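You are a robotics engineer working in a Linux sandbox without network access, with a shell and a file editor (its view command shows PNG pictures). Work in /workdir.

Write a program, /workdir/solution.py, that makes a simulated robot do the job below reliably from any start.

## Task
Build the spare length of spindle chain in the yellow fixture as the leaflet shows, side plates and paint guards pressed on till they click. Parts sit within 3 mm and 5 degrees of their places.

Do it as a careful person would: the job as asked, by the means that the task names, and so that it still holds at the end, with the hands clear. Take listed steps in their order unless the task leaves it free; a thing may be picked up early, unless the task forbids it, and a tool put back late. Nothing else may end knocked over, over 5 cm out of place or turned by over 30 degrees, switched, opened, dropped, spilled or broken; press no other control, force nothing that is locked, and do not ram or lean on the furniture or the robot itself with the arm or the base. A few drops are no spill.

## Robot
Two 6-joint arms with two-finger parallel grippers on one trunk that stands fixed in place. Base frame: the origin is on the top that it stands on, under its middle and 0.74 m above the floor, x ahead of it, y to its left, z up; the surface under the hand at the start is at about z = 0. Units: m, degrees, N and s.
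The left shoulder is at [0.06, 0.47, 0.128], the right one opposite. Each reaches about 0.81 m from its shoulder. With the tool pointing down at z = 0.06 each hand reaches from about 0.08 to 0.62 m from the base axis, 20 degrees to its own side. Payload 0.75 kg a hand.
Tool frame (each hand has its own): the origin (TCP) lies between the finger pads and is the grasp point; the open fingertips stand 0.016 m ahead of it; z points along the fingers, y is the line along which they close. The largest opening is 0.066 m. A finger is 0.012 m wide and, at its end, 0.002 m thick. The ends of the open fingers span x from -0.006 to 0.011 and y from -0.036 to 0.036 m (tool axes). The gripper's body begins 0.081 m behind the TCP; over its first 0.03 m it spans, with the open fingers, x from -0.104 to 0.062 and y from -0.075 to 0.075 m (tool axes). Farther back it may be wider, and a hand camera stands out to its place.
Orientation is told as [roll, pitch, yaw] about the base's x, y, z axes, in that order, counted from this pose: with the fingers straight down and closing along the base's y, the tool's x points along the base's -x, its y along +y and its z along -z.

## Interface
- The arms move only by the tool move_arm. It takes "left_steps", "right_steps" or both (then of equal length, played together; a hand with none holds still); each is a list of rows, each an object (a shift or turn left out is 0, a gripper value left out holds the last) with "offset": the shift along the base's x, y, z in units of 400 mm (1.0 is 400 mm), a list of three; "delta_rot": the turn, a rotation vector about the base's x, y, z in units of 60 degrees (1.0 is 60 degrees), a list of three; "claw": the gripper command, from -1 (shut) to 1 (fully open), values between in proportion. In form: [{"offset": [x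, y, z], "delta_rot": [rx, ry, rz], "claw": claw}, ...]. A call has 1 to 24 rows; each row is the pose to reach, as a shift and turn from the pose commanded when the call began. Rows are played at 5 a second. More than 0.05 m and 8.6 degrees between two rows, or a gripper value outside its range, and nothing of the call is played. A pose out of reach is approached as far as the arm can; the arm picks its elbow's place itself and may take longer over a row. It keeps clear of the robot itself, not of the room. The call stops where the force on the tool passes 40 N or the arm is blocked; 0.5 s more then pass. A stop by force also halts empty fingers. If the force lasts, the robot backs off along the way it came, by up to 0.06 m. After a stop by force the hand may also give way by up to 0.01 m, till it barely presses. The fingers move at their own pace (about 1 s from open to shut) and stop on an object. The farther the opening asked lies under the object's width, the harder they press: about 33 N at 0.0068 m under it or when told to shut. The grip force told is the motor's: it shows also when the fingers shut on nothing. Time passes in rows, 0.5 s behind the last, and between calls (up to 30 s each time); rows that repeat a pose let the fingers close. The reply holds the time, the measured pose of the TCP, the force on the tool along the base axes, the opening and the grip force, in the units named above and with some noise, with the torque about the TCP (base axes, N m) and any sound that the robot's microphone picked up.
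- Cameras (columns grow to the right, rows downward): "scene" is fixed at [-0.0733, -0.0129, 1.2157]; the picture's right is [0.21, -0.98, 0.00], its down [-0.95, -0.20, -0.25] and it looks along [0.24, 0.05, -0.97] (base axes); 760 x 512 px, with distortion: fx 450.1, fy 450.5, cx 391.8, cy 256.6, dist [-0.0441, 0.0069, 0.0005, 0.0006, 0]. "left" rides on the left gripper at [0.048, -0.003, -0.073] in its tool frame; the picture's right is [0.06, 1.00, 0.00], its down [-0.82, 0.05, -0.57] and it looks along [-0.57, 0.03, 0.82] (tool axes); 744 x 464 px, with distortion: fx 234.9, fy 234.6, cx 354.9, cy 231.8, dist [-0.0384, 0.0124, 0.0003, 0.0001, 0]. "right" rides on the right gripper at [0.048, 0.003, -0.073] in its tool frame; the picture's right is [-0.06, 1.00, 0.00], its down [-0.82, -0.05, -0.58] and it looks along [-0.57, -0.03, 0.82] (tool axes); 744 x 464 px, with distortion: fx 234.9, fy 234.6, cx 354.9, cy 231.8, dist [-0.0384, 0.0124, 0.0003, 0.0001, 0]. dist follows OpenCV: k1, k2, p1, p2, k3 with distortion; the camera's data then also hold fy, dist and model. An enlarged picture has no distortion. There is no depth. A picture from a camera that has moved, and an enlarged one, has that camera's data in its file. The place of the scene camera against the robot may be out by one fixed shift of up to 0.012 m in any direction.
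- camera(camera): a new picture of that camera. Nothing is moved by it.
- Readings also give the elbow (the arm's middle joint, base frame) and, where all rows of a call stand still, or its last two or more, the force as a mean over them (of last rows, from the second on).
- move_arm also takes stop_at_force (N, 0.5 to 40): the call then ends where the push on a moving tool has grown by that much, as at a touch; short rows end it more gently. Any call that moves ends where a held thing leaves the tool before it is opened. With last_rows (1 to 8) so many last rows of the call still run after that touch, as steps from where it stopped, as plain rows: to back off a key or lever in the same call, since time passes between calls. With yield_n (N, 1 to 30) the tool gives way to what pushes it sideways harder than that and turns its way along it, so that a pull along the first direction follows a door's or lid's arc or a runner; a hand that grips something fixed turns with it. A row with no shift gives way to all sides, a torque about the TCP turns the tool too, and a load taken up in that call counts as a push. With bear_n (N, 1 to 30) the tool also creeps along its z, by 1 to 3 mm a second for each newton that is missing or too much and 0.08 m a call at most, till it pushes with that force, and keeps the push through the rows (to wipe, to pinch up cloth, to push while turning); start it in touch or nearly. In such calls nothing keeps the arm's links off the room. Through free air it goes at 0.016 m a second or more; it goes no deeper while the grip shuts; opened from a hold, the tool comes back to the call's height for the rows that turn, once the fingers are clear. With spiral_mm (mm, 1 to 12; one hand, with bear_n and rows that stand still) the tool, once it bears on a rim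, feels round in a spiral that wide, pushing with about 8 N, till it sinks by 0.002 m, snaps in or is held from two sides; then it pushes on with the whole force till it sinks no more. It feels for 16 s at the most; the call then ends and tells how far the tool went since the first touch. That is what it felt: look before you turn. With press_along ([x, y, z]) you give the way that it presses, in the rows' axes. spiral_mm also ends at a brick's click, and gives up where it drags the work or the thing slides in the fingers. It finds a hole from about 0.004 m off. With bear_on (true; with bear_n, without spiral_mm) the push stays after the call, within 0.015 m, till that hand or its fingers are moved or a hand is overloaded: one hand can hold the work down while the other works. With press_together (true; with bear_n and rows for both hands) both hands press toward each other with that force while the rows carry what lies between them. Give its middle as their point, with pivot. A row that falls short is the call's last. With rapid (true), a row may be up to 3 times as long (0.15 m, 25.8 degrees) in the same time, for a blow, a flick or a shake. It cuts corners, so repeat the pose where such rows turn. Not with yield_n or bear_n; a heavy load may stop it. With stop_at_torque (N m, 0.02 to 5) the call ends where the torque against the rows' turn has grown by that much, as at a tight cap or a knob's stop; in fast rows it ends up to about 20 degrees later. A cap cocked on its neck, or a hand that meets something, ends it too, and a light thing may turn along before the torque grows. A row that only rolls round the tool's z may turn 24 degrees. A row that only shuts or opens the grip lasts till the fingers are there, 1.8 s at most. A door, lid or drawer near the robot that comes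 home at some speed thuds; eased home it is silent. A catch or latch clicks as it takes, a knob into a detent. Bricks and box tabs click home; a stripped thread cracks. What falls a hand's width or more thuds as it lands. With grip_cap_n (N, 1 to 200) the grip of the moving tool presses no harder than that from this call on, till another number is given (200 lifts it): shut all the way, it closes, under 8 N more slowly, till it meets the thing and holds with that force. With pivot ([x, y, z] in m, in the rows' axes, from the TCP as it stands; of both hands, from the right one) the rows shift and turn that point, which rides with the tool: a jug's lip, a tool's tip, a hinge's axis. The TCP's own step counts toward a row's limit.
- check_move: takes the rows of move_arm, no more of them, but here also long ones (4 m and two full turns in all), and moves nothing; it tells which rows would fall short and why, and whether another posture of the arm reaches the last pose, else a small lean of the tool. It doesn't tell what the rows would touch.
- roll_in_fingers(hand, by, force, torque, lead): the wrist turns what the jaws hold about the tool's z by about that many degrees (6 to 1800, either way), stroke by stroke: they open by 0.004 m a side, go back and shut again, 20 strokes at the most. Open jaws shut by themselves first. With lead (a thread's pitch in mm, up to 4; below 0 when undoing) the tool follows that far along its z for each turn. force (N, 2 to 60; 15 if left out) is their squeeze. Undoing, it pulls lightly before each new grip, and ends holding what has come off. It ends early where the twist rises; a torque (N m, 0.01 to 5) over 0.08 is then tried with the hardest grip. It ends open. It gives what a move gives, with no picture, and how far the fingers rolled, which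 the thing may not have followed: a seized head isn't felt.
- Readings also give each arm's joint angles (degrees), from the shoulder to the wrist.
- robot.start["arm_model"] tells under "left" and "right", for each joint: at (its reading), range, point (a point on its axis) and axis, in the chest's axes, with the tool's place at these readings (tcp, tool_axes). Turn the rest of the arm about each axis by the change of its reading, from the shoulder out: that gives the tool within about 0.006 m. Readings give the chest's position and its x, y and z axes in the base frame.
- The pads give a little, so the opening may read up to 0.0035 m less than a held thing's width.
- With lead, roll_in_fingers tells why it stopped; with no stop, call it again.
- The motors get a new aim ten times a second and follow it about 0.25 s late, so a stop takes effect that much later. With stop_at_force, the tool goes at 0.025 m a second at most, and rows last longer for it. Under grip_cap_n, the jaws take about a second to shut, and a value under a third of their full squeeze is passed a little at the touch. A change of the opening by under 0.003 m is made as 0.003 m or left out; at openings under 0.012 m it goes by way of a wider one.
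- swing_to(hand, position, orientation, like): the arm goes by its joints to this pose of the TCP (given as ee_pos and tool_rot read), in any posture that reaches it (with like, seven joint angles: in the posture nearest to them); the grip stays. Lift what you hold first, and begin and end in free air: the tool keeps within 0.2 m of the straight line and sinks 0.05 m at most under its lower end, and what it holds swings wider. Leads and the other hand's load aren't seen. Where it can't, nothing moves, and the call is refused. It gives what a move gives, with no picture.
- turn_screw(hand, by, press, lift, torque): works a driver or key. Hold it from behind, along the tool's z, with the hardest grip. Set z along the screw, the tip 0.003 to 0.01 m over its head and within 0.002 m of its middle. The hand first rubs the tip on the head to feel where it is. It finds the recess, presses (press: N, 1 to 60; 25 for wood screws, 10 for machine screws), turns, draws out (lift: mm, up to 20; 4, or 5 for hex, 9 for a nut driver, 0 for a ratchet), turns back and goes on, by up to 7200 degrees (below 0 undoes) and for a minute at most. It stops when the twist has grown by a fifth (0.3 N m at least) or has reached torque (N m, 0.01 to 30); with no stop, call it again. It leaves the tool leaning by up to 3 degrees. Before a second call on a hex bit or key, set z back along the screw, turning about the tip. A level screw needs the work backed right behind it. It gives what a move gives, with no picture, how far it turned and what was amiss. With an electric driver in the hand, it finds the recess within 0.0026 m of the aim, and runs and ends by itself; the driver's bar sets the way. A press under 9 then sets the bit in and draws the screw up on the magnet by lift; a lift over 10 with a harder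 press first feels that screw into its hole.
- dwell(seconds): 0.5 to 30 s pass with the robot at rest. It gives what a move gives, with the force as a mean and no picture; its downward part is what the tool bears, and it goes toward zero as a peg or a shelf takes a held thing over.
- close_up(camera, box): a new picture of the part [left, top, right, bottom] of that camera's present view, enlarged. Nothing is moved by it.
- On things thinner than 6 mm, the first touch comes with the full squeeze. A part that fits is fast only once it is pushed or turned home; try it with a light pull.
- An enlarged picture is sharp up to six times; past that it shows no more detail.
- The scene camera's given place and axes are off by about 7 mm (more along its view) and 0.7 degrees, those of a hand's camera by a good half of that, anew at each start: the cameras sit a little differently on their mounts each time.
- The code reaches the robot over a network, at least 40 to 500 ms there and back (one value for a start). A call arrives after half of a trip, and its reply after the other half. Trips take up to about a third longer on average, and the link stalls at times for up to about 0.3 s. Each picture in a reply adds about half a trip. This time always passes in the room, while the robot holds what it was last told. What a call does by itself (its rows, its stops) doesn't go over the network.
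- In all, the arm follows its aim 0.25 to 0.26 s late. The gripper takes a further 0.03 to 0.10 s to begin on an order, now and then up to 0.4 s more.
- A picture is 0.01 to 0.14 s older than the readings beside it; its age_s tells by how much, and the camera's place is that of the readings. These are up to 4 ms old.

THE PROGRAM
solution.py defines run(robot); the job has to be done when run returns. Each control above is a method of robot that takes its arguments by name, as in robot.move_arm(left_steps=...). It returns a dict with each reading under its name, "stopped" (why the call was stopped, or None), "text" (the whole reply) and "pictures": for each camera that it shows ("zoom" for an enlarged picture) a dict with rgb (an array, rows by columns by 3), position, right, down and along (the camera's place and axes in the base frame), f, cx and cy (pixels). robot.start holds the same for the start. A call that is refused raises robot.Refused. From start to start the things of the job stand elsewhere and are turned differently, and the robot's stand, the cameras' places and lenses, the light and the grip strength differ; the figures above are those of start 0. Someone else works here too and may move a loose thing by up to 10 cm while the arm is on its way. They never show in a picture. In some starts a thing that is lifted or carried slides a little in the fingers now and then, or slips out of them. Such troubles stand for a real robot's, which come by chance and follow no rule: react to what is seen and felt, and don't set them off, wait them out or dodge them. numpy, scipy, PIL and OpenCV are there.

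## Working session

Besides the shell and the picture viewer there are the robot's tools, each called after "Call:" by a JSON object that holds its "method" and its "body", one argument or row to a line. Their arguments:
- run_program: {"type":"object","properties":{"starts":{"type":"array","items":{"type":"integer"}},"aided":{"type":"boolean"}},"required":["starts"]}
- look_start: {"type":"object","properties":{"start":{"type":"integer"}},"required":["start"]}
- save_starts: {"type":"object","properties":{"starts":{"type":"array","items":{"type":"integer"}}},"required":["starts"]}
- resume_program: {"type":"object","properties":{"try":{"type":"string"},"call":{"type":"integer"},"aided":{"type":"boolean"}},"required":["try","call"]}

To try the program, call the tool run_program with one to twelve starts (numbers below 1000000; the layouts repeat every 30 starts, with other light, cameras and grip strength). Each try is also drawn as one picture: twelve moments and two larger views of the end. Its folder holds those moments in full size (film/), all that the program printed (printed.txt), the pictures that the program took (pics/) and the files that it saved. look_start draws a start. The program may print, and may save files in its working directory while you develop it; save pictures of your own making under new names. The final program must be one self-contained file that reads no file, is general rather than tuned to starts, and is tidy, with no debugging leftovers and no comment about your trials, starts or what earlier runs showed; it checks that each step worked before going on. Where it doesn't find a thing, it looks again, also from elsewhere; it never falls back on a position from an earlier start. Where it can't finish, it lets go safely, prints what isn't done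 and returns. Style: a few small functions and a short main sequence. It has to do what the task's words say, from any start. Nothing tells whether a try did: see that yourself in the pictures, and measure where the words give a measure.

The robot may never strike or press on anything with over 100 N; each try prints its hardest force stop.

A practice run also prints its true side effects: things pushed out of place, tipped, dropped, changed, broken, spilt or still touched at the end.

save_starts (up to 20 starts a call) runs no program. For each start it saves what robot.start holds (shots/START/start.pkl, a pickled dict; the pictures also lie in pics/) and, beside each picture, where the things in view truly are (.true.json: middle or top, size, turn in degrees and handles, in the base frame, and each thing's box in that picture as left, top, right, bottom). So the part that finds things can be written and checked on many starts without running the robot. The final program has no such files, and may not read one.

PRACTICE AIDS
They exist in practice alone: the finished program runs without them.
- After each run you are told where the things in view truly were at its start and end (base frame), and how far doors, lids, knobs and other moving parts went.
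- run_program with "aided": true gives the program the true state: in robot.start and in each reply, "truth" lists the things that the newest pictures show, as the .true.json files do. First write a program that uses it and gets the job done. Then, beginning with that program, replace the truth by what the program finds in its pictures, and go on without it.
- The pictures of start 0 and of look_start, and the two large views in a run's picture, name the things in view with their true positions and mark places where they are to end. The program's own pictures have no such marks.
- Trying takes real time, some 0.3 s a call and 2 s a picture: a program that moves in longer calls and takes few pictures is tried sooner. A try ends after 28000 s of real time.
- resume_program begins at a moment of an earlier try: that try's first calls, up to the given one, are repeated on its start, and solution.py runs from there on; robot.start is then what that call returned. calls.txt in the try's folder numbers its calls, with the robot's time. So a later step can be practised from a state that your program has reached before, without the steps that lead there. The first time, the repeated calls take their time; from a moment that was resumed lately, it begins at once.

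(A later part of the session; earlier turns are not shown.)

```bash
cd /workdir && cat src/f_cell.py src/g_find.py
```

```text
from e_plan import *
# ---------------------------------------------------------------- the work place

# Tool places, turns about the vertical and tilts from which the table is looked over; the first is the arm's rest.
VIEWPOINTS = {'left': [((0.31, 0.38, 0.26), 0, 0), ((0.26, 0.14, 0.25), 0, -12), ((0.20, 0.20, 0.25), 180, 5), ((0.27, 0.15, 0.21), -90, 10),
                       ((0.37, 0.22, 0.25), 0, 0), ((0.26, 0.22, 0.24), 80, -15)],
              'right': [((0.30, -0.47, 0.26), 0, 0), ((0.27, -0.10, 0.25), 0, -12), ((0.20, -0.12, 0.25), 180, 5), ((0.27, -0.13, 0.21), 90, 10),
                        ((0.40, -0.12, 0.26), 0, 12)]}
SIGHTING_FLOOR = np.diag(np.square([0.3 * MM] * 3 + [0.1 * DEG] * 3))


def tool_pose(place, yaw, tilt):
    return pose(place, yaw * DEG * Z) @ pose(turn=-tilt * DEG * Y) @ DOWN


class Thing:
    """seat is a part's pose on the fixture once it has been set in; it is loose till nothing more is to be done to it."""

    def __init__(self, kind, T):
        self.kind, self.pose, self.seat, self.loose = kind, T, None, True

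    def middle(self):
        return apply(self.pose, self.kind.middle)


class Cell:
    """The robot and what is known of the things around it.

    vacated lists the kinds and poses of parts that are gone from there, upset the kinds of which one was lost.
    doubt grows while a step keeps failing, and lets chance into the choice of a way."""

    def __init__(self, robot):
        self.hands = [Hand(robot, side) for side in ('left', 'right')]
        self.fixture, self.things, self.sightings, self.fences, self.border = None, [], [], [], None
        self.vacated, self.upset, self.doubt = [], [], 0.0

    def other(self, hand):
        return self.hands[hand is self.hands[0]]

    def all(self, kind):
        return [thing for thing in self.things if thing.kind is kind]

    def free(self, kind):
        return [thing for thing in self.all(kind) if thing.seat is None]

    def next_parts(self, kind):
        """The parts to choose from; one that lies astray on the fixture comes first."""
        astray = [thing for thing in self.free(kind) if (abs(apply(inv(self.fixture.pose), thing.middle())[:2]) < (0.15, 0.03)).all()]
        return astray or self.free(kind)

    def seated(self):
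        return [thing for thing in self.things if thing.seat is not None]

    def missing(self):
        return [kind for kind in NEEDED if len(self.all(kind)) < NEEDED[kind]]

    def lose(self, thing):
        self.things.remove(thing)
        self.upset.append(thing.kind)

    def seats(self, step):
        """The poses that a step of the leaflet has still to fill."""
        taken = [thing.seat[0, 3] for thing in self.all(step.kind) if thing.seat is not None]
        return [self.fixture.pose @ pose((u * MM, 0, step.height * MM)) for u in step.places if all(abs(u * MM - t) > 0.01 for t in taken)]

    def cover(self):
        """The tall things, which may hide others."""
        return [(thing.kind.solids, thing.pose) for thing in self.things if thing.kind in SPINDLES]

    def standing(self, without=()):
        """The boxes of all that stands on the table."""
        return ROOM + self.fences + [(thing.pose, thing.kind.boxes) for thing in self.things if thing not in without]

    def obstacles(self, hand, without=None, arms=True):
        unseen = [] if all(self.all(kind) for kind in STANDS) else UNSEEN
        return Obstacles(TOP + self.standing((without, hand.held)) + unseen + (arm_boxes(self.other(hand)) if arms else []))

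    def move(self, hand, goal, gap=None):
        """Takes the tool to the goal on a clear way, the other arm having gone to its rest."""
        self.rest(self.other(hand))
        self.travel(hand, goal, gap)

    def resting(self, hand):
        return norm(hand.miss(tool_pose(*VIEWPOINTS[hand.side][0]), np.zeros(3))) < 0.05

    def rest(self, hand):
        if not self.resting(hand):
            self.travel(hand, tool_pose(*VIEWPOINTS[hand.side][0]))

    def travel(self, hand, goal, gap=None):
        hand.lag = np.zeros(6)
        slid = [hand.in_hand, hand.in_hand @ pose(-0.015 * Z)] if hand.held else []
        load = np.concatenate([np.zeros((0, 4))] + [balls_of(hand.held.kind, T) for T in slid])
        hand.play(find_path(hand, self.obstacles(hand), joints_for(hand.shoulder, goal), max(hand.gap, gap or 0), load), gap)

    def sight(self, view, T, weight):
        """Notes where a view shows the fixture."""
        self.sightings.append((view.hand, view.joints, inv(view.camera()) @ T, inv(inv(weight + 1e-3 * np.eye(6)) + SIGHTING_FLOOR)))

    def calibrate(self, rounds=3):
        """Finds the arms' errors and the fixture's place that explain all sightings best."""
        x = np.r_[twist(self.fixture.pose)[[0, 1, 5]], self.hands[0].errors, self.hands[1].errors]
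        prior = np.diag(np.r_[0.0, 0, 0, ARM_SPREAD ** -2, ARM_SPREAD ** -2])
        for _ in range(rounds):
            trials = x + 1e-6 * np.eye(len(x) + 1, len(x), -1)
            fixtures, A, b = pose(trials[:, :3] * (1, 1, 0), trials[:, :3] * Z), prior.copy(), -prior @ x
            for hand, read, seen, weight in self.sightings:
                errors = np.split(trials[:, 3:], 2, axis=1)[self.hands.index(hand)]
                misses = twist(inv(hand.camera(read, errors) @ seen) @ fixtures)
                J, W = (misses[1:] - misses[0]).T * 1e6, weight / (1 + misses[0] @ weight @ misses[0] / 12)
                A, b = A + J.T @ W @ J, b - J.T @ W @ misses[0]
            x = x + np.linalg.solve(A, b)
        self.fixture.pose = pose(x[:3] * (1, 1, 0), x[:3] * Z)
        self.hands[0].errors, self.hands[1].errors = np.split(x[3:], 2)
        for thing in self.seated():
            thing.pose = self.fixture.pose @ thing.seat


def find_fingertips(hand):
    """Sets where the camera sits on the hand from a picture of the open fingers, if that shows them well."""
    view = hand.look(apply(hand.tool(), np.array([(0, -58, 16), (0, 58, 16), (25, 0, 16), (-15, 0, 0)]) * MM))
    fingers, view.fingers, tool = view.fingers, [], view.camera() @ inv(hand.mount())
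    guesses = [tool @ pose((x * MM, y * MM, 0)) for x, y in product((0, -7, 7, -14, 14), repeat=2)]
    T, score, _ = best_fit([view], fingers, guesses, [4 * MM] * 3 + [1e-4] * 3, np.array([8, 5, 3, 1]) * MM)
    note('fingertips', hand.side, score, (inv(tool) @ T)[:3, 3] / MM)  #DEV
    if score > 0.42:
        hand.shift = -(inv(tool) @ T)[:3, 3]
from f_cell import *
# ---------------------------------------------------------------- finding things

LEVEL = np.array([10 * MM, 10 * MM, 1 * MM, 0.01, 0.01, 0.3])


def nearest_turn(kind, T, like):
    """Of the poses that look the same as T, the one nearest to like."""
    options = T @ kind.turns
    return options[norm(twist(inv(like) @ options)[:, 3:], axis=1).argmin()]


def area(x_low, x_high, y_low, y_high):
    return (TABLE[..., 0] > x_low) & (TABLE[..., 0] < x_high) & (TABLE[..., 1] > y_low) & (TABLE[..., 1] < y_high)


def register(cell, views):
    """Finds the fixture in the views, and by it the errors of the arms."""
    known = len(cell.sightings)
    for view in views:
        guesses = [cell.fixture.pose] if cell.fixture else []
        if not any(sighting[0] is view.hand for sighting in cell.sightings):
            guesses += matches(top_view([view], 12 * MM), FIXTURE, np.eye(4), area(0.1, 0.42, -0.2, 0.3), 2)
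        fits = [fit([view], FIXTURE.solids, T, [0.02] * 3 + [0.06] * 3, np.array([20, 12, 6, 3]) * MM) for T in guesses]
        T, score, weight = max(fits, key=lambda found: found[1], default=(None, 0, None))
        if score > 0.55:
            cell.fixture = cell.fixture or Thing(FIXTURE, T)
            cell.sight(view, nearest_turn(FIXTURE, T, cell.fixture.pose), weight)
            cell.calibrate()
    if cell.fixture:
        del cell.sightings[known:]
        for view in views:
            T, score, weight = fit([view], FIXTURE.solids, cell.fixture.pose, [0.005] * 3 + [0.02] * 3, np.array([8, 4, 2]) * MM)
            if score > 0.55:
                cell.sight(view, T, weight)
        cell.calibrate()


def examine(views, kind, T, cover, askew=False):
    """Lays a thing that rests near T on the views; returns its pose and how good the match is, up to 1."""
    good = [view for view in views if view.shows(apply(inv(view.camera()) @ T, kind.points)).mean() > 0.3
            and norm(view.camera()[:3, 3] - T[:3, 3]) < 2.2 * view.camera()[2, 3]]
    T = fit_askew(good, kind, T, cover)[0] if askew else T
    T, score, _ = fit(good, kind.solids, T, LEVEL, np.array([9, 5, 2]) * MM, cover, level_frame(kind, T))
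    colour = score - agreement(good, BLACK_SPINDLE, T, cover) if kind is SILVER_SPINDLE else agreement(good, kind, T, cover)
    return T, (score + colour) / 2 * (1 if len(good) > 1 else 0.85)


def cells_near(boxes, margin=4 * MM):
    """The cells of the table on which these boxes stand."""
    near = Obstacles(boxes).distance(TABLE[::2, ::2] + 10 * MM * Z) < margin
    return near.repeat(2, 0).repeat(2, 1)[:len(TABLE), :TABLE.shape[1]]


def free_cells(cell):
    """The cells of the table that are ours and on which nothing known stands."""
    return ~cells_near(cell.standing()) & (TABLE[..., 1] > cell.border - 0.02)


def find_border(cell, top):
    """Fences off what lies beyond the yellow line to the right."""
    yellow = top[..., 2].mean(0) * (TABLE[0, :, 1] < -0.15)
    cell.border = TABLE[0, yellow.argmax(), 1] if yellow.max() > 0.25 else TABLE[0, 0, 1]
    boxes = np.array([(450, -125, 0, 270, 100, 25, 1), (450, -150, 0, 270, 100, 95, 1), (620, -150, 0, 120, 100, 260, 1)])
    cell.fences = [(pose(cell.border * Y), boxes * MM)]


def find_stand(cell, views, top, kind, allowed, before):
    """Adds the rack, the tray or the leaflet; if the views do not show it, it stays where it was known before."""
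    found = [examine(views, kind, T, cell.cover()) for T in before + matches(top, kind, np.eye(4), allowed & free_cells(cell), 3)]
    for T, _ in sorted(found, key=lambda match: -match[1])[:1]:
        found += [examine(views, kind, T @ pose(way * np.ptp(kind.points, axis=0) / 15), cell.cover()) for way in (X, -X, Y, -Y)]
    T, quality = max(found + [(T, 0.36) for T in before], key=lambda match: match[1], default=(None, 0))
    if quality > 0.35:
        cell.things.append(Thing(kind, T))
        cell.things[-1].quality = quality  #DEV


def slots(cell):
    """The kinds and poses of the parts that the tray and the rack may hold."""
    return ([(SIDE_PLATE, tray.pose @ pose((0, v * MM, 20 * MM))) for tray in cell.all(TRAY) for v in TRAY_ROWS]
            + [(kind, rack.pose @ pose((u * MM, 0, 10 * MM))) for rack in cell.all(RACK) for u in RACK_PEGS for kind in SPINDLES])


def claimed(cell, thing, overlap=4 * MM):
    """Whether something known is already where the thing would be."""
    loose = [other for kind in NEEDED for other in cell.free(kind)]
    bodies = [(other.pose, other.kind.boxes if other in loose else other.kind.boxes[:1]) for other in cell.things if other.kind is not LEAFLET]
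    room = Obstacles(TOP + ROOM + bodies).room(balls_of(thing.kind, thing.pose))
    return room < -overlap or any(norm(other.middle() - thing.middle()) < 0.012 for other in loose + cell.all(thing.kind))


def add_parts(cell, found, least):
    """Adds the best of the parts that were found, down to the least quality for their kind, till their numbers are full."""
    for kind, T, quality in sorted(found, key=lambda match: -match[2]):
        if quality > least(kind) and kind in cell.missing() and not claimed(cell, Thing(kind, T)):
            cell.things.append(Thing(kind, T))
            cell.things[-1].quality = quality  #DEV


def match_part(cell, views, kind, guess, bonus=0.0, props=()):
    """The kind, pose and quality of a part near the guess, which may lean on the props. A pose that one was seen to have left counts less."""
    T, quality = examine(views, kind, guess, cell.cover() + [(prop.kind.solids, prop.pose) for prop in props], bool(props))
    left = sum(other is kind and norm(apply(T, kind.middle) - apply(was, kind.middle)) < 8 * MM and abs(T[:3, 2] @ was[:3, 2]) > 0.8
               for other, was in cell.vacated)
    return kind, T, quality + bonus - 0.12 * left


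def match_strays(cell, views, kind):
    """Matches for a lost part, which may lie any way up, on other things or leaning on them."""
    views, found = [view.without(cell.things) for view in views], []
    ours = ~cells_near(ROOM) & (TABLE[..., 1] > cell.border + (0.012 if kind is SIDE_PLATE else -0.02))
    stands = cells_near([(thing.pose, thing.kind.boxes) for thing in cell.things if thing.kind in (FIXTURE, RACK, TRAY)], 0.025)
    for height, allowed, count in ((0, ours, 8), (11 * MM, ours & stands, 4), (22 * MM, ours & stands, 4)):
        top = top_view(views, height + 5 * MM)
        found += [match_part(cell, views, kind, raised(T, height)) for rest in kind.rests for T in matches(top, kind, rest, allowed, count)]
    for _, T, _ in sorted((match for match in found if not claimed(cell, Thing(*match[:2]), 8 * MM)), key=lambda match: -match[2])[:5]:
        props = [thing for thing in cell.things if Obstacles([(thing.pose, thing.kind.boxes)]).room(balls_of(kind, T)) < 0.012]
        found += [match_part(cell, views, kind, T, -0.05, props)] if props else []
    return found


def take_stock(cell, views):
    """Finds all anew that is not yet on the fixture: first where it is likely to be, then anywhere."""
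    top, known = top_view(views, 5 * MM), [(thing.kind, thing.pose) for thing in cell.things if thing.seat is None]
    if cell.border is None:
        find_border(cell, top)
    cell.things = [cell.fixture] + cell.seated()
    for kind, allowed in zip(STANDS, (area(0.2, 0.7, -1, 1), area(0, 0.5, -1, 1), area(0.4, 0.7, -0.2, 0.55))):
        find_stand(cell, views, top, kind, allowed, [T for other, T in known if other is kind])
    found = [match_part(cell, views, kind, T, 0.12) for kind, T in slots(cell) + known if kind in cell.missing()]
    add_parts(cell, found, lambda kind: 0.42 if kind in (SIDE_PLATE, *SPINDLES) and kind not in cell.upset else 0.75)
    free = free_cells(cell)
    found += [match_part(cell, views, kind, T) for kind in (PIN_LINK, ROLLER_LINK, GUARD) if kind in cell.missing() and kind not in cell.upset
              for T in matches(top, kind, kind.rests[0], free, 10)]
    add_parts(cell, found, lambda kind: 0.65 if kind in cell.upset else 0.42)
    for step in LEAFLET_STEPS:
        if step.kind in cell.missing() and step.kind in cell.upset:
            found += match_strays(cell, views, step.kind) + [match_part(cell, views, step.kind, T) for T in cell.seats(step)]
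    add_parts(cell, found, lambda kind: 0.42 - 0.04 * cell.doubt)
    cell.found = found  #DEV
    return top  #DEV


def look_over(cell, hand, scatter):
    """Pictures from the hand's viewpoints, shifted by up to scatter and raised where something stands in the way."""
    views = []
    for place, yaw, tilt in VIEWPOINTS[hand.side][1:] + VIEWPOINTS[hand.side][:hand.side == 'left']:
        shifts = scatter * RANDOM.uniform(-1, 1, (20, 3))
        goals = np.array([tool_pose(np.add(place, (dx, dy, 0.004 * k)), yaw + 500 * turn, tilt) for k, (dx, dy, turn) in enumerate(shifts)])
        q = joints_for(hand.shoulder, goals)
        good = np.isfinite(strain(q)) & (clearance(hand, cell.obstacles(hand, arms=False), q, OPEN) > 0.015)
        if good.any():
            cell.move(hand, goals[good][0], OPEN)
            if not hand.shift.any():
                find_fingertips(hand)
            views.append(hand.look())
    return views


def survey(cell):
    """Looks the table over, and again from elsewhere if something is not found."""
    views = []
    for again in (bool(cell.fixture), True):
        views += [view for hand in cell.hands for view in look_over(cell, hand, 0.06 * again)]
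        if not all(any(sighting[0] is hand for sighting in cell.sightings) for hand in cell.hands):
            register(cell, views)
        if cell.fixture:
            take_stock(cell, views)
            note('stock', [(thing.kind.name[:3], *np.round(thing.middle() * 1000).astype(int).tolist(), round(float(getattr(thing, 'quality', 0)), 2)) for thing in cell.things if thing.seat is None])  #DEV
            dump((cell, views), 'survey%d.pkl' % cell.hands[0].robot.n)  #DEV
            if not cell.missing() and all(cell.all(kind) for kind in STANDS):
                return
```

```bash
cd /workdir && cat src/h_take.py
```

```text
from g_find import *
# ---------------------------------------------------------------- taking a part

AWKWARD = 6.0
IN_FINGERS = np.array([2 * MM, 0.7 * MM, 2 * MM, 0.03, 0.06, 0.03])


def efforts(cell, hand, thing, poses, tool, gap):
    """How awkward, tight and blind it is to bring the tool down on a thing at each of the poses; infinite where it can't be done.

    Also returns, for each pose, the one that looks alike and is the easiest."""
    options = np.array(poses)[:, None] @ thing.kind.turns
    tools, heights = options @ tool, np.array([0, 0.012, 0.03, thing.kind.rise])
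    level = (abs(tools[..., 2, 1]) < (0.135 if len(thing.kind.turns) > 4 else 0.5)) & (tools[..., 2, 2] < 0.1)
    costs, least, best = np.full(level.shape, np.inf), np.full(len(poses), np.inf), options[:, 0].copy()
    costs[level] = strain(joints_for(hand.shoulder, raised(tools[level], heights[:, None]))).max(0) + 6 * abs(tools[level][:, 2, 1])
    if np.isfinite(costs).any():
        obstacles = cell.obstacles(hand, thing, arms=False)
        for i, k in zip(*np.unravel_index(costs.argsort(None), costs.shape)):
            if costs[i, k] + 0.1 < least[i]:
                room = clearance(hand, obstacles, joints_for(hand.shoulder, raised(tools[i, k], heights)), gap).min()
                cost = costs[i, k] + 3 * np.exp(-room / (3 * MM)) + 1.5 * hidden(hand, obstacles, tools[i, k], options[i, k, :3, 3])
                if cost < least[i] and room > (0.5 - cell.doubt) * MM:
                    least[i], best[i] = cost, options[i, k]
    return least, best


class Plan:
    """Which hand takes a thing with which hold, and the poses of the thing at the start and at the goal."""

    def __init__(self, cost=np.inf, thing=None, hand=None, hold=None, start=None, goal=None):
        self.cost, self.thing, self.hand, self.hold, self.start, self.goal = cost, thing, hand, hold, start, goal


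def best_plan(cell, things, goals, holds, onward=0.0):
    """The easiest way to bring one of the things to one of the goals; onward adds a cost for each goal."""
    best = Plan()
    for hold, hand, thing in product(sorted(holds, key=lambda hold: hold.cost), cell.hands, things):
        liking = hold.cost + cell.doubt * RANDOM.uniform(-0.5, 0.5)
        if liking + np.min(onward) < best.cost:
            (taking,), (start,) = efforts(cell, hand, thing, [thing.pose], hold.tool, hold.opening)
            if liking + taking + np.min(onward) < best.cost:
                setting, ends = efforts(cell, hand, thing, goals, hold.tool, hold.opening)
                costs = liking + taking + setting + onward
                if costs.min() < best.cost:
                    best = Plan(costs.min(), thing, hand, hold, start, ends[costs.argmin()])
    return best


def free_places(cell, thing, rests, count=120):
    """Poses chosen by chance in which the thing could rest on the table, clear of all else."""
    places = RANDOM.uniform((0.08, cell.border + 0.04, 0), (0.45, 0.4, 0), (10 * count, 3))
    poses = pose(places, np.outer(RANDOM.uniform(-np.pi, np.pi, len(places)), Z)) @ np.array(rests)[RANDOM.integers(len(rests), size=len(places))]
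    balls, ground = balls_of(thing.kind, np.eye(4)), Obstacles(cell.standing([thing]))
    rooms = np.array([ground.room(np.c_[apply(T, balls[:, :3]), balls[:, 3]]) for T in poses])
    return poses[rooms > min(0.02, rooms.max() / 2)][:count]


def stopovers(cell, thing, places, goals, holds, onward=0.0):
    """The places from which a thing is the easiest to bring to one of the goals, and the cost of that."""
    ways = [(hold.cost + np.min(efforts(cell, hand, thing, goals, hold.tool, hold.opening)[0] + onward), hand, hold)
            for hand, hold in product(cell.hands, holds)]
    costs = (cost + efforts(cell, hand, thing, places, hold.tool, hold.opening)[0]
             for cost, hand, hold in sorted(ways, key=lambda way: way[0]) if cost < np.inf)
    costs = np.min([np.full(len(places), np.inf), *islice((row for row in costs if row.min() < np.inf), 4)], axis=0)
    best = costs.argsort()[:25]
    return places[best], costs[best]


def find_detour(cell, later, thing, goals, limit):
    """A plan to lay a thing where it can be taken to one of the goals at a cost under the limit, once the cell is as it will be later.

    One that has fallen over may first have to be laid where it can be stood up."""
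    kind, holds = thing.kind, thing.kind.holds + thing.kind.spare
    places = free_places(cell, thing, kind.rests[:1])
    places, costs = stopovers(later, thing, places, goals, [hold for hold in kind.holds if hold.sink or kind is not SIDE_PLATE])
    costs[costs >= limit] = np.inf
    plan = best_plan(cell, [thing], places, holds, costs)
    if plan.cost < costs.min() + 2 * AWKWARD or len(kind.rests) == 1 or costs.min() == np.inf:
        return plan
    places, costs = stopovers(cell, thing, free_places(cell, thing, kind.rests[1:]), places, holds, costs)
    return min(plan, best_plan(cell, [thing], places, holds, costs + 2), key=lambda plan: plan.cost)


def around(kind, T, margin):
    return np.concatenate([apply(T, kind.points) + d * margin for d in (X, -X, Y, -Y)])


def spot(hand, thing, widely, spread, cover=()):
    """Sets the pose of a thing that should be near from a close picture, and tells whether it is there."""
    view = hand.look(around(thing.kind, thing.pose, (16 if widely else 5) * MM))
    T, score, _ = best_fit([view], thing.kind.solids, nearby(thing.pose, (9 if widely else 3) * MM), spread,
                           np.array((7, 4, 2, 1) if widely else (3, 1.5, 1)) * MM, cover, level_frame(thing.kind, thing.pose))
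    note('spot', thing.kind.name, score, view=view, items=[(thing.kind, T)], step=six(inv(thing.pose) @ T))  #DEV
    thing.pose = T if score > 0.3 else thing.pose
    return score > 0.3


def take(cell, plan):
    """Looks at the thing from above and from close by, grips it and lifts it."""
    hand, thing, hold, kind = plan.hand, plan.thing, plan.hold, plan.thing.kind
    note('TAKE', kind.name, hand.side, (kind.holds + kind.spare).index(hold), plan.cost, thing.middle() * 1000, plan.goal[:3, 3] * 1000)  #DEV
    thing.pose = plan.start
    cell.move(hand, raised(thing.pose @ hold.tool, kind.rise), hold.opening)
    for widely, heights in ((True, (kind.rise - 0.004, 0.012)), (False, (-hold.sink,))):
        if not spot(hand, thing, widely, [5 * MM, 5 * MM, 2 * MM, 0.01, 0.01, 0.1]):
            give_up(cell, plan, f'a {kind.name} is not where it was')
        for height in heights:
            hand.line(raised(thing.pose @ hold.tool, height), 0.012)
    hand.set_gap(0)
    note('gripped', hand.gap * 1000, miss=six(inv(thing.pose @ hold.tool) @ hand.tool()), F=hand.force())  #DEV
    if not hold.width - 4.5 * MM < hand.gap < hold.width + 2 * MM:
        hand.set_gap(hold.opening)
        give_up(cell, plan, f'the fingers missed a {kind.name}')
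    hand.held, hand.in_hand = thing, inv(hand.tool()) @ thing.pose
    hand.in_hand[1, 3] -= apply(hand.in_hand, hold.contact)[1]
    cell.vacated.append((kind, thing.pose))
    hand.lift(kind.rise)
    note('lifted', hand.gap * 1000)  #DEV


def give_up(cell, plan, why):
    """Draws the open fingers back from a thing, which has to be found anew."""
    plan.hand.line(raised(plan.thing.pose @ plan.hold.tool, plan.thing.kind.rise), 0.012)
    cell.lose(plan.thing)
    cell.vacated.append((plan.thing.kind, plan.thing.pose))
    raise Trouble(why)


def let_go(hand):
    thing, hand.held = hand.held, None
    thing.pose = hand.tool() @ hand.in_hand
    hand.set_gap(hand.gap + 9 * MM)
    hand.lift(thing.kind.rise)


def lay_down(cell, hand, goal, drop=0.0):
    """Lays what the hand holds on the table; where the fingers stand out below it, it is let go that much higher.

    A plate that is laid on its edge falls flat and has to be found anew."""
    thing = hand.held
    cell.move(hand, raised(goal, drop + thing.kind.rise) @ inv(hand.in_hand))
    find_in_fingers(hand, hand.look(around(thing.kind, hand.part(), 0.02)), (), True)
    hand.line(raised(goal, drop + 8 * MM) @ inv(hand.in_hand), 0.012)
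    hand.line(raised(goal, drop - 2 * MM) @ inv(hand.in_hand), 0.004)
    note('laid', F=hand.force(), off=six(inv(goal) @ hand.part()))  #DEV
    let_go(hand)
    thing.pose = goal
    if thing.kind is SIDE_PLATE and goal[2, 2] < 0.9:
        cell.lose(thing)


def put_away(cell, hand):
    """Lays what the hand holds on the table wherever that is the easiest."""
    for drop in (0.0, 0.008, 0.02):
        places = raised(free_places(cell, hand.held, hand.held.kind.rests), drop)
        costs, places = efforts(cell, hand, hand.held, places, inv(hand.in_hand), hand.gap + 9 * MM)
        if costs.min() < np.inf:
            return lay_down(cell, hand, raised(places[costs.argmin()], -drop), drop)
    raise Trouble(f'no place to lay a {hand.held.kind.name} down')


def find_in_fingers(hand, view, cover, widely):
    """Sets the pose of the held part in the fingers, in which it may have slid or turned."""
    if hand.gap < 2 * MM:
        raise Trouble(f'a {hand.held.kind.name} has slipped out of the fingers')
    tool, kind, tips = hand.tool(), hand.held.kind, hand.tool() @ pose(10 * MM * Z)
    guesses = [hand.part()]
    if widely:
        guesses += [raised(hand.part(), -drop * MM) for drop in range(7, 55 if kind in SPINDLES else 8, 9)]
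        guesses += [tips @ pose(turn=turn * DEG * Y) @ inv(tips) @ hand.part() for turn in (-14, 14)]
    spread, reach = IN_FINGERS * (1 + widely), np.array((6, 3, 1.5, 1) if widely else (3, 1.5, 1)) * MM
    T, score, _ = best_fit([view], kind.solids, guesses, spread, reach, cover, inv(hand.part()) @ tips)
    note('  in fingers', score, six(inv(tool) @ T @ inv(hand.in_hand)), hand.gap * 1000)  #DEV
    if score > 0.28:
        hand.in_hand = inv(tool) @ T
    elif not widely:
        find_in_fingers(hand, view, cover, True)
```

```bash
cd /workdir && cat src/i_set.py src/j_main.py
```

```text
from h_take import *
# ---------------------------------------------------------------- setting a part in

NEAR_SEAT = np.array([(-50, -32, 0), (50, 32, 0), (-50, 32, 0), (50, -32, 0)]) * MM
# One picture tells least about distance, so later attempts aim nearer and farther, in units of a step's aim.
AIMS_ALONG_VIEW = (0, 0, 1.5, -1.5, 3, -3, 0)
PUSHES = (7, 12, 17, 21, 25, 29, 33, 36, 39, 42, 46, 50)
TIPS = 16 * MM * Z


def built(cell, seat):
    """The solids of the fixture and of what sits in it, as seen from a seat."""
    things = [(FIXTURE, np.eye(4))] + [(thing.kind, thing.seat) for thing in cell.seated()]
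    return [solid.at(inv(seat) @ T) for kind, T in things for solid in kind.solids]


def locate(cell, hand):
    """Learns more of the arm's errors from a wide picture of the fixture, and returns where that shows it."""
    view, cover = hand.look(), [(hand.held.kind.solids, hand.part())] if hand.held else []
    guesses = [cell.fixture.pose @ pose(along * X) for along in (0, -0.01, 0.01)]
    T, score, weight = best_fit([view], built(cell, np.eye(4)), guesses, [0.006] * 3 + [0.02] * 3, np.array([10, 5, 2.5]) * MM, cover)
    before = hand.tool()  #DEV
    note('locate', score, view=view, items=[(built(cell, np.eye(4)), T)], step=(apply(cell.fixture.pose @ inv(T), before[:3, 3]) - before[:3, 3]) / MM)  #DEV
    if score < 0.4:
        return cell.fixture.pose
    seen = inv(view.camera()) @ T
    cell.sight(view, T, weight)
    cell.calibrate(2)
    note('  moved', (hand.tool() - before)[:3, 3] / MM)  #DEV
    return view.camera() @ seen


def find_seat(view, kind, solids, goal, cover):
    """Where a close view shows the seat that a wide one showed at the goal, which is trusted for distance and turn.

    A guard's seat is the tip of a spindle, which may lean."""
    ray = unit((goal - view.camera())[:3, 3])
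    sight = pose(goal[:3, 3], unit(np.cross(Z, ray)) * np.arccos(ray[2]))
    spread = [2 * MM, 2 * MM, (0.15 if kind is PIN_LINK else 0.5) * MM] + [0.002] * 3
    goal, score, _ = fit([view], solids, goal, spread, np.array([6, 3, 1.5, 1]) * MM, cover, inv(goal) @ sight)
    if kind is GUARD:
        spindle = [solid.at(pose(-118 * MM * Z)) for solid in BLACK_SPINDLE.solids]
        tip, seen, _ = fit([view], spindle, goal, [2 * MM, 2 * MM, 0.5 * MM, 0.01, 0.01, 1e-4], np.array([8, 4, 2, 1]) * MM, cover)
        note('  tip', seen, six(inv(goal) @ tip))  #DEV
        goal = pose(tip[:3, 3] - goal[:3, 3]) @ goal if seen > 0.45 else goal
    note('  seat', score)  #DEV
    return goal


def measure(hand, solids, goal, widely=False):
    """Finds the held part in the fingers and returns the pose of its seat, both from one picture."""
    kind = hand.held.kind
    view = hand.look(np.r_[around(kind, hand.part(), (6 + 8 * widely) * MM), apply(goal, NEAR_SEAT)])
    find_in_fingers(hand, view, [(solids, goal)], widely)
    seen = find_seat(view, kind, solids, goal, [(kind.solids, hand.part())])
    note('measure', view=view, items=[(kind, hand.part()), (solids, seen)], seat=six(inv(goal) @ seen), off=six(inv(seen) @ hand.part()))  #DEV
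    return seen


def height(hand, goal):
    """How far the held part is above the goal, in mm."""
    return (hand.part() - goal)[2, 3] / MM


def fits_in(cell, hand, step, goal):
    """Whether the hand can bring what it holds down to the goal."""
    q = joints_for(hand.shoulder, raised(goal, np.array([0, step.entry + 6]) * MM) @ inv(hand.in_hand))
    return np.isfinite(strain(q)).all() and clearance(hand, cell.obstacles(hand), q, hand.gap).min() > -2 * MM


def line_up(cell, hand, step, seat):
    """Carries the held part over the seat, or over another if it no longer fits in there; returns that seat and where it is seen."""
    for _ in range(3):
        cell.move(hand, raised(cell.fixture.pose @ seat, max(step.kind.rise, (step.entry + 25) * MM)) @ inv(hand.in_hand))
        place = locate(cell, hand) @ seat
        measure(hand, built(cell, seat), place, widely=True)
        if fits_in(cell, hand, step, cell.fixture.pose @ seat):
            return seat, place
        costs, goals = efforts(cell, hand, hand.held, cell.seats(step), inv(hand.in_hand), hand.gap + 9 * MM)
        note('OTHER SEAT', costs)  #DEV
        if costs.min() == np.inf:
            break
        seat = inv(cell.fixture.pose) @ goals[costs.argmin()]
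    raise Trouble(f'a {step.kind.name} sits askew in the fingers')


def slide_down(hand, step, goal):
    """Lowers the part from just above its way in, gently at first."""
    hand.lift((step.entry - 7 - height(hand, goal)) * MM, 0.003)
    note('entered', off=six(inv(goal) @ hand.part()), F=hand.force())  #DEV
    if step.kind is PIN_LINK:
        if height(hand, goal) > 1.5:
            hand.feel_in()
            note('SPIRAL', off=six(inv(goal) @ hand.part()), F=hand.force())  #DEV
    elif height(hand, goal) < step.entry - 3:
        hand.lift((-3 - height(hand, goal)) * MM, 0.005, stop_at_force=12)
        note('down', off=six(inv(goal) @ hand.part()), F=hand.force(), stop=bool(hand.reply['stopped']))  #DEV


def set_in(cell, hand, step, goal):
    """Carries the held part to its seat, lowers it in by sight and lets go."""
    thing, seat, hand.clicked = hand.held, inv(cell.fixture.pose) @ goal, False
    for along in AIMS_ALONG_VIEW:
        seat, place = line_up(cell, hand, step, seat)
        solids = built(cell, seat)
        hand.line(raised(place, (step.entry + 6) * MM) @ inv(hand.in_hand), 0.008)
        goal = measure(hand, solids, place)
        aside = along * step.aim * unit((goal - hand.camera(hand.read))[:3, 3] * (1, 1, 0)) + (step.entry + 2.5) * Z
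        hand.settle(pose(aside * MM) @ goal @ inv(hand.in_hand), hand.in_hand[:3, 3], step.aim * MM)
        slide_down(hand, step, goal)
        goal = measure(hand, solids, place, widely=True)
        if height(hand, goal) < step.proud and norm((hand.part() - goal)[:2, 3]) < 4 * MM or hand.clicked:
            let_go(hand)
            return check_seated(cell, hand, thing, step, place, seat)
        note('RETRY')  #DEV
        hand.lift((step.entry + 25 - height(hand, goal)) * MM, 0.006)
    raise Trouble(f'a {step.kind.name} does not go in')


def check_seated(cell, hand, thing, step, place, seat):
    """Makes sure that the part which was let go sits in its place."""
    kind, solids, view = thing.kind, built(cell, seat), hand.look(around(thing.kind, place, 0.03))
    goal = find_seat(view, kind, solids, place, [(kind.solids, place)])
    T, score, _ = fit([view], kind.solids, goal, [2 * MM] * 3 + [0.05] * 3, np.array([6, 3, 1.5, 1]) * MM, [(solids, goal)])
    if score < 0.4 and kind is not GUARD:
        T, score = fit_askew([view], kind, T, [(solids, goal)])
    off = inv(goal) @ T
    note('PLACED', kind.name, score, view=view, items=[(kind, T), (solids, goal)], off=six(off))  #DEV
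    thing.pose = cell.fixture.pose @ seat @ off
    amiss = norm(off[:2, 3]) > 3 * MM or off[2, 3] > (3 + 3 * (kind is GUARD)) * MM or off[2, 2] < np.cos(step.lean * DEG)
    if not hand.clicked and (amiss if score > 0.3 else kind is not GUARD):
        if score < 0.4:
            cell.lose(thing)
        raise Trouble(f'a {kind.name} does not sit in its place')
    thing.pose, thing.seat, thing.loose = cell.fixture.pose @ seat, seat, kind.presses is not None and not hand.clicked


def plan_press(cell, thing):
    """The hand, and its pose on the thing, that can press it with the least strain."""
    tools, ways = (thing.kind.turns[:, None] @ thing.kind.presses).reshape(-1, 4, 4), []
    for hand in cell.hands:
        q = joints_for(hand.shoulder, raised(thing.pose @ tools, np.array([[0], [0.02]])))
        costs = strain(q).max(0) + norm(bend(q[0], 30), axis=1) / (3 * DEG) + 8 * norm(tools[:, :2, 2], axis=1)
        costs += cell.doubt * RANDOM.uniform(0, 2, len(costs))
        ways += [(cost, hand, tool, q[:, k]) for k, (cost, tool) in enumerate(zip(costs, tools)) if cost < np.inf]
    for cost, hand, tool, q in sorted(ways, key=lambda way: way[0]):
        if clearance(hand, cell.obstacles(hand, thing, arms=False), q, 0).min() > 2.5 * MM:
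            note('PRESS', thing.kind.name, hand.side, cost, q[0] / DEG, bend(q[0], 30) / DEG)  #DEV
            return hand, tool
    raise Trouble(f'no hand can press a {thing.kind.name}')


def push_till_click(hand, goal):
    """Pushes straight down from a touch at the goal, harder and harder, steering against any drift of the fingertips."""
    touch, q, aside = hand.aim, hand.joints(), np.zeros(3)

    def aims(forces, shifts):
        return joints_for(hand.shoulder, pose(shifts) @ chain(hand.shoulder, touch + bend(q, forces))[-1])

    for force in PUSHES:
        hand.follow(aims([force - 2, force, force], aside), stop_at_force=40)
        miss = hand.miss(goal, TIPS)
        note('push', force, miss=miss / MM, aside=aside / MM, F=hand.force(), heard=hand.reply.get('heard'), stop=bool(hand.reply['stopped']))  #DEV
        if hand.clicked or hand.aim is None or norm(miss) > 0.016:
            break
        aside = aside - 0.5 * miss * (1, 1, 0)
    if hand.aim is not None:
        shares = np.array([0.6, 0.3, 0])
        hand.follow(aims(force * shares, np.outer(shares, aside)))


def press(cell, thing):
    """Presses a part down with the shut fingertips till it clicks."""
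    hand, tool = plan_press(cell, thing)
    cell.move(hand, raised(thing.pose @ tool, 0.02), 0)
    locate(cell, hand)
    seen, others = Thing(thing.kind, thing.pose), [(other.kind.solids, other.pose) for other in cell.seated() if other is not thing]
    for widely, above in ((True, 8 * MM), (False, 2 * MM)):
        if not spot(hand, seen, widely, [3 * MM, 3 * MM, 2 * MM, 0.01, 0.01, 0.01], others) and widely:
            if cell.doubt > 0.5:
                cell.lose(thing)
            raise Trouble(f'a {thing.kind.name} is not seen in its place')
        hand.line(raised(seen.pose @ tool, above), 0.008)
    hand.clicked = False
    hand.settle(raised(seen.pose @ tool, 2 * MM), TIPS, 1.2 * MM)
    hand.lift(-4 * MM, 0.003)
    push_till_click(hand, seen.pose @ tool)
    hand.lift(0.022)
    thing.loose = not hand.clicked
    if thing.loose:
        raise Trouble(f'a {thing.kind.name} has not clicked')
from i_set import *
# ---------------------------------------------------------------- the job


def foreseen(cell):
    """The cell as it will be when only the guards are left."""
    later = copy(cell)
    later.things = ([thing for thing in cell.things if thing.kind in (FIXTURE, GUARD, *STANDS) or thing.seat is not None]
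                    + [Thing(step.kind, T) for step in LEAFLET_STEPS[:-1] for T in cell.seats(step)])
    return later


def move_aside(cell, later, things, goals, limit):
    """Lays one of the things where it is easier to take; tells whether there was a way to."""
    plan = min((find_detour(cell, later, thing, goals, limit) for thing in things), key=lambda plan: plan.cost, default=Plan())
    if plan.hand:
        take(cell, plan)
        lay_down(cell, plan.hand, plan.goal)
    return bool(plan.hand)


def free_a_guard(cell):
    """Moves a guard that the chain would box in; tells whether there was one."""
    later = foreseen(cell)
    boxed = [guard for guard in cell.all(GUARD) if best_plan(later, [guard], [guard.pose], GUARD.holds + GUARD.spare).cost > AWKWARD]
    return move_aside(cell, later, boxed, cell.seats(LEAFLET_STEPS[-1]), AWKWARD)


def advance(cell, step):
    """Does the next thing that a step of the leaflet needs."""
    for thing in cell.all(step.kind):
        if thing.seat is not None and thing.loose:
            return press(cell, thing)
    if step.kind in cell.missing() or not all(cell.all(kind) for kind in STANDS):
        survey(cell)
    things = cell.next_parts(step.kind)
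    if not things:
        raise Trouble(f'a {step.kind.name} is not to be found')
    if step.kind is not GUARD and free_a_guard(cell):
        return
    plan = best_plan(cell, things, cell.seats(step), step.kind.holds)
    if plan.cost > AWKWARD and move_aside(cell, cell, things, cell.seats(step), plan.cost - 2):
        return
    if not plan.hand:
        cell.lose(things[0])
        raise Trouble(f'no hand can bring a {step.kind.name} to its place')
    take(cell, plan)
    set_in(cell, plan.hand, step, plan.goal)


def recover(cell):
    """Lifts the hands clear, lays down what they still hold and takes them to their rests."""
    for hand in cell.hands:
        if hand.held:
            hand.set_gap(0)
            if hand.gap < 2 * MM:
                cell.lose(hand.held)
                hand.held = None
        if clearance(hand, cell.obstacles(hand), hand.joints()[None], hand.gap)[0] < 0.02:
            hand.lift(0.04)
        if hand.held:
            put_away(cell, hand)
    for hand in cell.hands[::-1]:
        cell.rest(hand)


def persist(cell, done, action, tries=12):
    """Repeats an action till its work is done, recovering from what goes wrong; tells whether it was done."""
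    failed = False
    while tries > 0 and not done():
        dump(cell, 'cell%d.pkl' % cell.hands[0].robot.n)  #DEV
        try:
            if failed:
                recover(cell)
            failed = False
            action()
            cell.doubt = 0.0
        except (Trouble, ValueError, cell.hands[0].robot.Refused) as trouble:
            print('Trying again:', trouble)
            note('TROUBLE', trouble, '' if isinstance(trouble, Trouble) else traceback.format_exc())  #DEV
            failed, cell.doubt = True, min(cell.doubt + 0.5, 3)
        tries -= 1 if failed else 0.15
    return done()


def left_to_do(cell, step):
    return len(step.places) - sum(not thing.loose for thing in cell.all(step.kind))


def run(robot):
    robot = start(robot)  #DEV
    cell = Cell(robot)
    cell = resumed(robot) or cell  #DEV
    if persist(cell, lambda: cell.fixture, lambda: survey(cell), 1.5):
        for step in LEAFLET_STEPS:
            if not persist(cell, lambda: not left_to_do(cell, step), lambda: advance(cell, step)):
                break
    persist(cell, lambda: all(not hand.held and cell.resting(hand) for hand in cell.hands), lambda: recover(cell), 4)
    undone = [f'{left_to_do(cell, step)} x {step.kind.name}' for step in LEAFLET_STEPS if left_to_do(cell, step)]
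    print('Not done: ' + ', '.join(undone) if undone else 'The chain is built.')
```

```bash
cd /workdir && cat dev/t59.py; cat dev/x11.py; cat dev/hooks.py; python3 dev/t59.py list
```

```text
"""finder test: t59.py [-p] START:SURVEYCALL ...   |  t59.py list"""
import sys; sys.path.insert(0,'/workdir/dev')
from t55 import *
from sol import *
import u
R=os.environ.get('RUN','022')
def nums(d,w): return sorted(int(f.split(w)[-1][:-4]) for f in glob.glob(f'{d}/{w}[0-9]*.pkl'))
LOG={}
def truth(d,views,cell):
    if d not in LOG: LOG[d]={n:q.get('truth') for n,_,_,q,_ in u.readlog(d)}
    out={}
    for v in views:
        for t in LOG[d].get(v.n) or []: out[(t['name'],tuple(np.round(np.array(t['centre'])/.006)))]=t
    f=cell.fixture.pose[:3,3]; off=np.array([.258-f[0],min((-.01,.04,.09),key=lambda y:abs(y-f[1]))-f[1],0])
    return [(t['name'],np.array(t['centre'])-off,t) for t in out.values()]
def case(s,n,pics=True):
    d=f'/workdir/runs/{R}_start{s}'; after,views=undump(f'{d}/survey{n}.pkl')
    if pics: u.restore(d,views)
    cell=undump(f'{d}/cell{max(k for k in nums(d,"cell") if k<views[0].n)}.pkl'); cell.hands=after.hands
    for k in after.upset[len(cell.upset):]:
        gone=[t for t in cell.free(k)]; v=[T for kk,T in cell.vacated if kk is k]
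        if gone: cell.lose(min(gone,key=lambda t:norm(t.pose-v[-1]) if v else 0))
    return d,cell,after,views,truth(d,views,after)
def judge(cell,tr):
    bad=[]
    for k in set(cell.upset):
        for name,c,t in tr:
            if name==k.name and not any(norm(x.middle()-c)<.008 for x in cell.seated()):
                near=min(cell.free(k),key=lambda x:norm(x.middle()-c),default=None); e=None if near is None else (near.middle()-c)*1000
                if e is None or norm(e[:2])>5 or abs(e[2])>3: bad.append(f"{name[:4]}@{np.round(c*1000)} size{np.round(np.array(t['size'])*1000)} "+('MISSING' if e is None or norm(e)>30 else f'err{np.round(e)} q{near.quality:.2f} up{near.pose[2,2]:.2f}'))
    return bad
if __name__=='__main__':
    if sys.argv[1]=='list':
        for d in sorted(glob.glob(f'/workdir/runs/{R}_start*')):
            s=d.split('start')[-1]; seen=set()
            for n in nums(d,'survey'):
                _,cell,after,views,tr=case(s,n,False); b=judge(after,tr); key=tuple(x[:20] for x in b)
                if b and key not in seen: print(f'{s}:{n}',*b)
                seen.add(key)
    else:
        ims=[]; show_pics='-p' in sys.argv
        for a in [x for x in sys.argv[1:] if x[0]!='-']:
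            s,n=a.split(':'); d,cell,after,views,tr=case(s,int(n)); t0=time.time(); take_stock(cell,views); b=judge(cell,tr)
            print(a,'%d views %.0fs'%(len(views),time.time()-t0),'OK' if not b else b)
            kind=cell.upset[-1]
            if b and '-q' not in sys.argv:
                top=[]
                for k,T,q in sorted([f for f in cell.found if f[0] is kind],key=lambda f:-f[2]):
                    m=apply(T,k.middle)
                    if all(norm(m-x)>.006 for x in top) and len(top)<5 and not any(norm(m-t.middle())<.012 for t in cell.seated()): top.append(m); print('     %.2f'%q,np.round(m*1000),'up%.2f'%T[2,2],'USED'*any(t.pose is T for t in cell.things),'claimed'*bool(claimed(cell,Thing(k,T))))
            if show_pics:
                cs=[c for name,c,t in tr if name==kind.name and not any(norm(x.middle()-c)<.008 for x in cell.seated())]
                c=max(cs,key=lambda c:min([norm(t.middle()-c) for t in cell.free(kind)]+[1]))
                vs=sorted([v for v in views if v.shows(apply(inv(v.camera()),c[None]))[0]],key=lambda v:norm(v.camera()[:3,3]-c))[:5]
                for v in vs+vs[:5-len(vs)]:
                    p=v.project(apply(inv(v.camera()),c[None]))[0]; im=u.overlay(M,v,[(t.kind.solids,t.pose) for t in cell.free(kind)],3,1.2)
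                    ims.append(cv2.getRectSubPix(im,(230,190),tuple(float(x) for x in p*3)))
        if ims: u.grid(ims,5)

# ---- forced drops (own fault injection, to test the recovery)
START = int(os.getcwd().split('start')[-1]) if 'start' in os.getcwd() else 0
DROPS = {PIN_LINK: [1, 0, 1], ROLLER_LINK: [1, 0, 0, 1], SIDE_PLATE: [1, 0, 1, 0, 1], SILVER_SPINDLE: [], BLACK_SPINDLE: [], GUARD: []}
OVER = {1: (PIN_LINK, 3), 14: (ROLLER_LINK, 4), 10: (SIDE_PLATE, 3), 35: (PIN_LINK, 1), 38: (ROLLER_LINK, 1), 41: (SIDE_PLATE, 1)}
_take, _line_up, _advance = take, line_up, advance
ARMED, _lift = [], Hand.lift
def lift(hand, *a, **k):
    if ARMED:
        ARMED.clear(); _lift(hand, 0.042); hand.set_gap(hand.gap + 5 * MM); raise Trouble('forced drop')
    _lift(hand, *a, **k)
Hand.lift = lift
def take(cell, plan):
    kind = plan.thing.kind
    if plan.goal[2, 3] > 0.0115 and DROPS[kind] and DROPS[kind].pop(0): ARMED.append(1)
    try: _take(cell, plan)
    finally: ARMED.clear()
def line_up(cell, hand, step, seat):
    r = _line_up(cell, hand, step, seat)
    if OVER.get(START) == (step.kind, len(step.places) - len(cell.seats(step)) + 1):
        del OVER[START]
        hand.line(pose(RANDOM.uniform(-0.01, 0.01, 3) * (1, 1, 0)) @ hand.tool()); hand.set_gap(hand.gap + 5 * MM); raise Trouble('forced drop over the fixture')
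    return r
def advance(cell, step):
    if step.kind is SILVER_SPINDLE:
        print('links and plates done'); raise SystemError
    _advance(cell, step)
def free_a_guard(cell): return False
_persist = persist
def persist(cell, done, action, tries=12): return _persist(cell, done, action, min(tries, 9))
# ---- dev hooks
import pickle, time, sys, os, io, traceback
np.set_printoptions(linewidth=200,suppress=True,precision=2)
class Log:
    def __init__(s,robot,n=0):
        s._r=robot; s.start=robot.start; s.n=n; s.Refused=robot.Refused; s.t=robot.start['time']
        s._add('start',{},robot.start)
    def _add(s,name,kw,r):
        q={k:v for k,v in r.items() if k!='pictures'}; s.t=r.get('time',s.t)
        q['pictures']={c:{a:b for a,b in p.items() if a!='rgb'} for c,p in r.get('pictures',{}).items()}
        with open('log.pkl','ab') as f: pickle.dump((s.n,name,kw,q,time.time()),f)
    def __getattr__(s,name):
        f=getattr(s._r,name)
        def g(**kw):
            s.n+=1
            r=f(**kw); s._add(name,kw,r); return r
        return g
KINDS={k.name:k for k in list(globals().values()) if isinstance(k,Kind)}
class _P(pickle.Pickler):
    def persistent_id(s,o):
        if isinstance(o,Kind): return ('kind',o.name)
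        if isinstance(o,Log): return ('robot',)
        if isinstance(o,type) and o.__module__==__name__: return ('class',o.__name__)
    def reducer_override(s,o):
        if type(o).__module__==__name__ and not isinstance(o,type):
            d={k:v for k,v in o.__dict__.items() if k not in ('likeness','log','colour','reply','found')}
            return object.__new__,(type(o),),d
        return NotImplemented
def dump(obj,path,mode='wb'):
    with open(path,mode) as f: _P(f).dump(obj)
def undump(path,robot=None,many=False):
    class U(pickle.Unpickler):
        def persistent_load(s,p): return KINDS[p[1]] if p[0]=='kind' else robot if p[0]=='robot' else globals()[p[1]]
    out=[]
    with open(path,'rb') as f:
        while True:
            try: out.append(U(f).load())
            except EOFError: return out if many else out[0]
_look=Hand.look
def look(self,points=None):
    v=_look(self,points); v.n=self.robot.n; v.name='%03d_%s'%(v.n,self.side if points is None else 'zoom'); return v
Hand.look=look
def six(T): return twist(T)/([MM]*3+[DEG]*3)
def fmt(a):
    if isinstance(a,np.ndarray): return '['+' '.join('%.1f'%x for x in a.ravel())+']'
    return '%.2f'%a if isinstance(a,(float,np.floating)) else str(a)
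ROBOT=[None]
def note(*a,view=None,items=None,**k):
    r=ROBOT[0]
    if r is None: return
    with open('notes.txt','a') as f: print(r.n,'%.0fs'%r.t,*map(fmt,a),*[f'{x}={fmt(y)}' for x,y in k.items()],file=f)
    if view is not None:
        im=np.clip(view.colour-12,0,255); im=(255*(im/255)**.7).astype(np.uint8); eye=inv(view.camera())
        items=[(getattr(s,'solids',s),T) for s,T in items]
        for n,(solids,T) in enumerate(items):
            for p in outline(view,solids,eye@T,[(s,eye@t) for s,t in items[:n]],7)[1]:
                cv2.circle(im,tuple(np.round(p*16).astype(int)),14,[(255,0,0),(0,0,255),(255,0,255)][n%3],-1,cv2.LINE_AA,4)
        cv2.imwrite('o%04d.jpg'%view.n,im[...,::-1]); dump((view,[(s if len(s)<12 else None,T) for s,T in items]),'views.pkl','ab')
def start(robot):
    robot=ROBOT[0]=Log(robot); return robot
RESUME={}
def resumed(robot):
    if robot.start['time']<1: return None
    d,robot.n=RESUME[int(os.getcwd().split('start')[-1])]; cell=undump(f'/workdir/runs/{d}/cell{robot.n}.pkl',robot)
    for h in cell.hands: h.note(robot.start)
    cell.doubt=0.0
    return cell
_run=run
def run(robot):
    try: _run(robot)
    except Exception as e:
        open('crash.txt','w').write(traceback.format_exc()); print('CRASH',repr(e)[:100])
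1:178 pin @[220.  28.  12.] size[51. 16. 46.] MISSING
10:355 side@[ 346. -264.   22.] size[51. 16.  3.] err[1. 6. 3.] q0.70 up1.00
10:422 side@[ 300. -260.   22.] size[51. 16.  3.] err[2. 5. 5.] q0.60 up1.00
10:492 side@[ 256. -257.   22.] size[51. 16.  3.] err[1. 4. 5.] q0.66 up1.00
14:60 pin @[359. 263.  23.] size[51. 16. 46.] err[ 4. -3. -0.] q0.58 up1.00
14:113 pin @[372. 265.  23.] size[51. 16. 46.] err[ 4. -3.  1.] q0.48 up1.00
14:192 roll@[120. 257.   9.] size[51. 16. 18.] err[ 6.  2. -0.] q0.87 up1.00
14:241 roll@[119. 257.   9.] size[51. 16. 18.] err[ 6.  2. -0.] q0.89 up1.00 roll@[ 103. -200.    9.] size[51. 16. 18.] err[-3.  4.  0.] q0.68 up1.00
14:273 roll@[119. 257.   9.] size[51. 16. 18.] err[ 6.  2. -0.] q0.86 up1.00
14:435 side@[ 299. -248.   22.] size[51. 16.  3.] MISSING
14:533 side@[ 256. -265.   22.] size[51. 16.  3.] MISSING
32:199 roll@[264. 328.   9.] size[51. 16. 18.] err[ 6. -1. -1.] q0.86 up1.00 roll@[ 85. 228.   9.] size[51. 16. 18.] err[ 4.  3. -1.] q0.89 up1.00
32:276 roll@[270. 334.   9.] size[51. 16. 18.] err[ 7. -0. -0.] q0.61 up1.00 roll@[ 83. 227.   9.] size[51. 16. 18.] err[ 5.  4. -2.] q0.85 up1.00
34:320 roll@[309.  25.   8.] size[51. 16. 18.] MISSING
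34:398 roll@[309.  26.   8.] size[51. 16. 18.] MISSING
35:99 pin @[200. -87.   6.] size[51. 16. 46.] MISSING
35:258 pin @[198. -86.   6.] size[51. 16. 46.] MISSING
36:199 roll@[332. 151.   8.] size[51. 16. 18.] MISSING
38:450 side@[ 319. -263.   22.] size[51. 16.  3.] err[-3.  4.  4.] q0.60 up1.00
38:517 side@[ 271. -267.   22.] size[51. 16.  3.] MISSING
41:117 pin @[410. 140.   6.] size[51. 16. 46.] MISSING
41:429 side@[ 219. -257.   22.] size[51. 16.  3.] err[4. 2. 4.] q0.69 up1.00
41:466 side@[246. -68.  17.] size[51. 16.  3.] MISSING
41:526 side@[246. -68.  17.] size[51. 16.  3.] MISSING side@[ 264. -258.   22.] size[51. 16.  3.] err[3. 4. 5.] q0.62 up1.00
41:592 side@[ 171. -259.   22.] size[51. 16.  3.] err[4. 0. 4.] q0.59 up1.00 side@[244. -68.  17.] size[51. 16.  3.] MISSING
41:614 side@[244. -68.  17.] size[51. 16.  3.] MISSING
41:674 side@[244. -67.  17.] size[51. 16.  3.] MISSING
43:378 side@[ 292. -252.   22.] size[51. 16.  3.] err[-2.  3.  4.] q0.71 up1.00
43:518 side@[ 340. -255.   22.] size[51. 16.  3.] err[-1.  2.  4.] q0.71 up1.00
47:478 side@[ 181. -216.   12.] size[51. 16.  3.] MISSING
47:619 side@[ 180. -216.   12.] size[51. 16.  3.] MISSING
49:153 pin @[200.   5.  23.] size[51. 16. 46.] MISSING
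```

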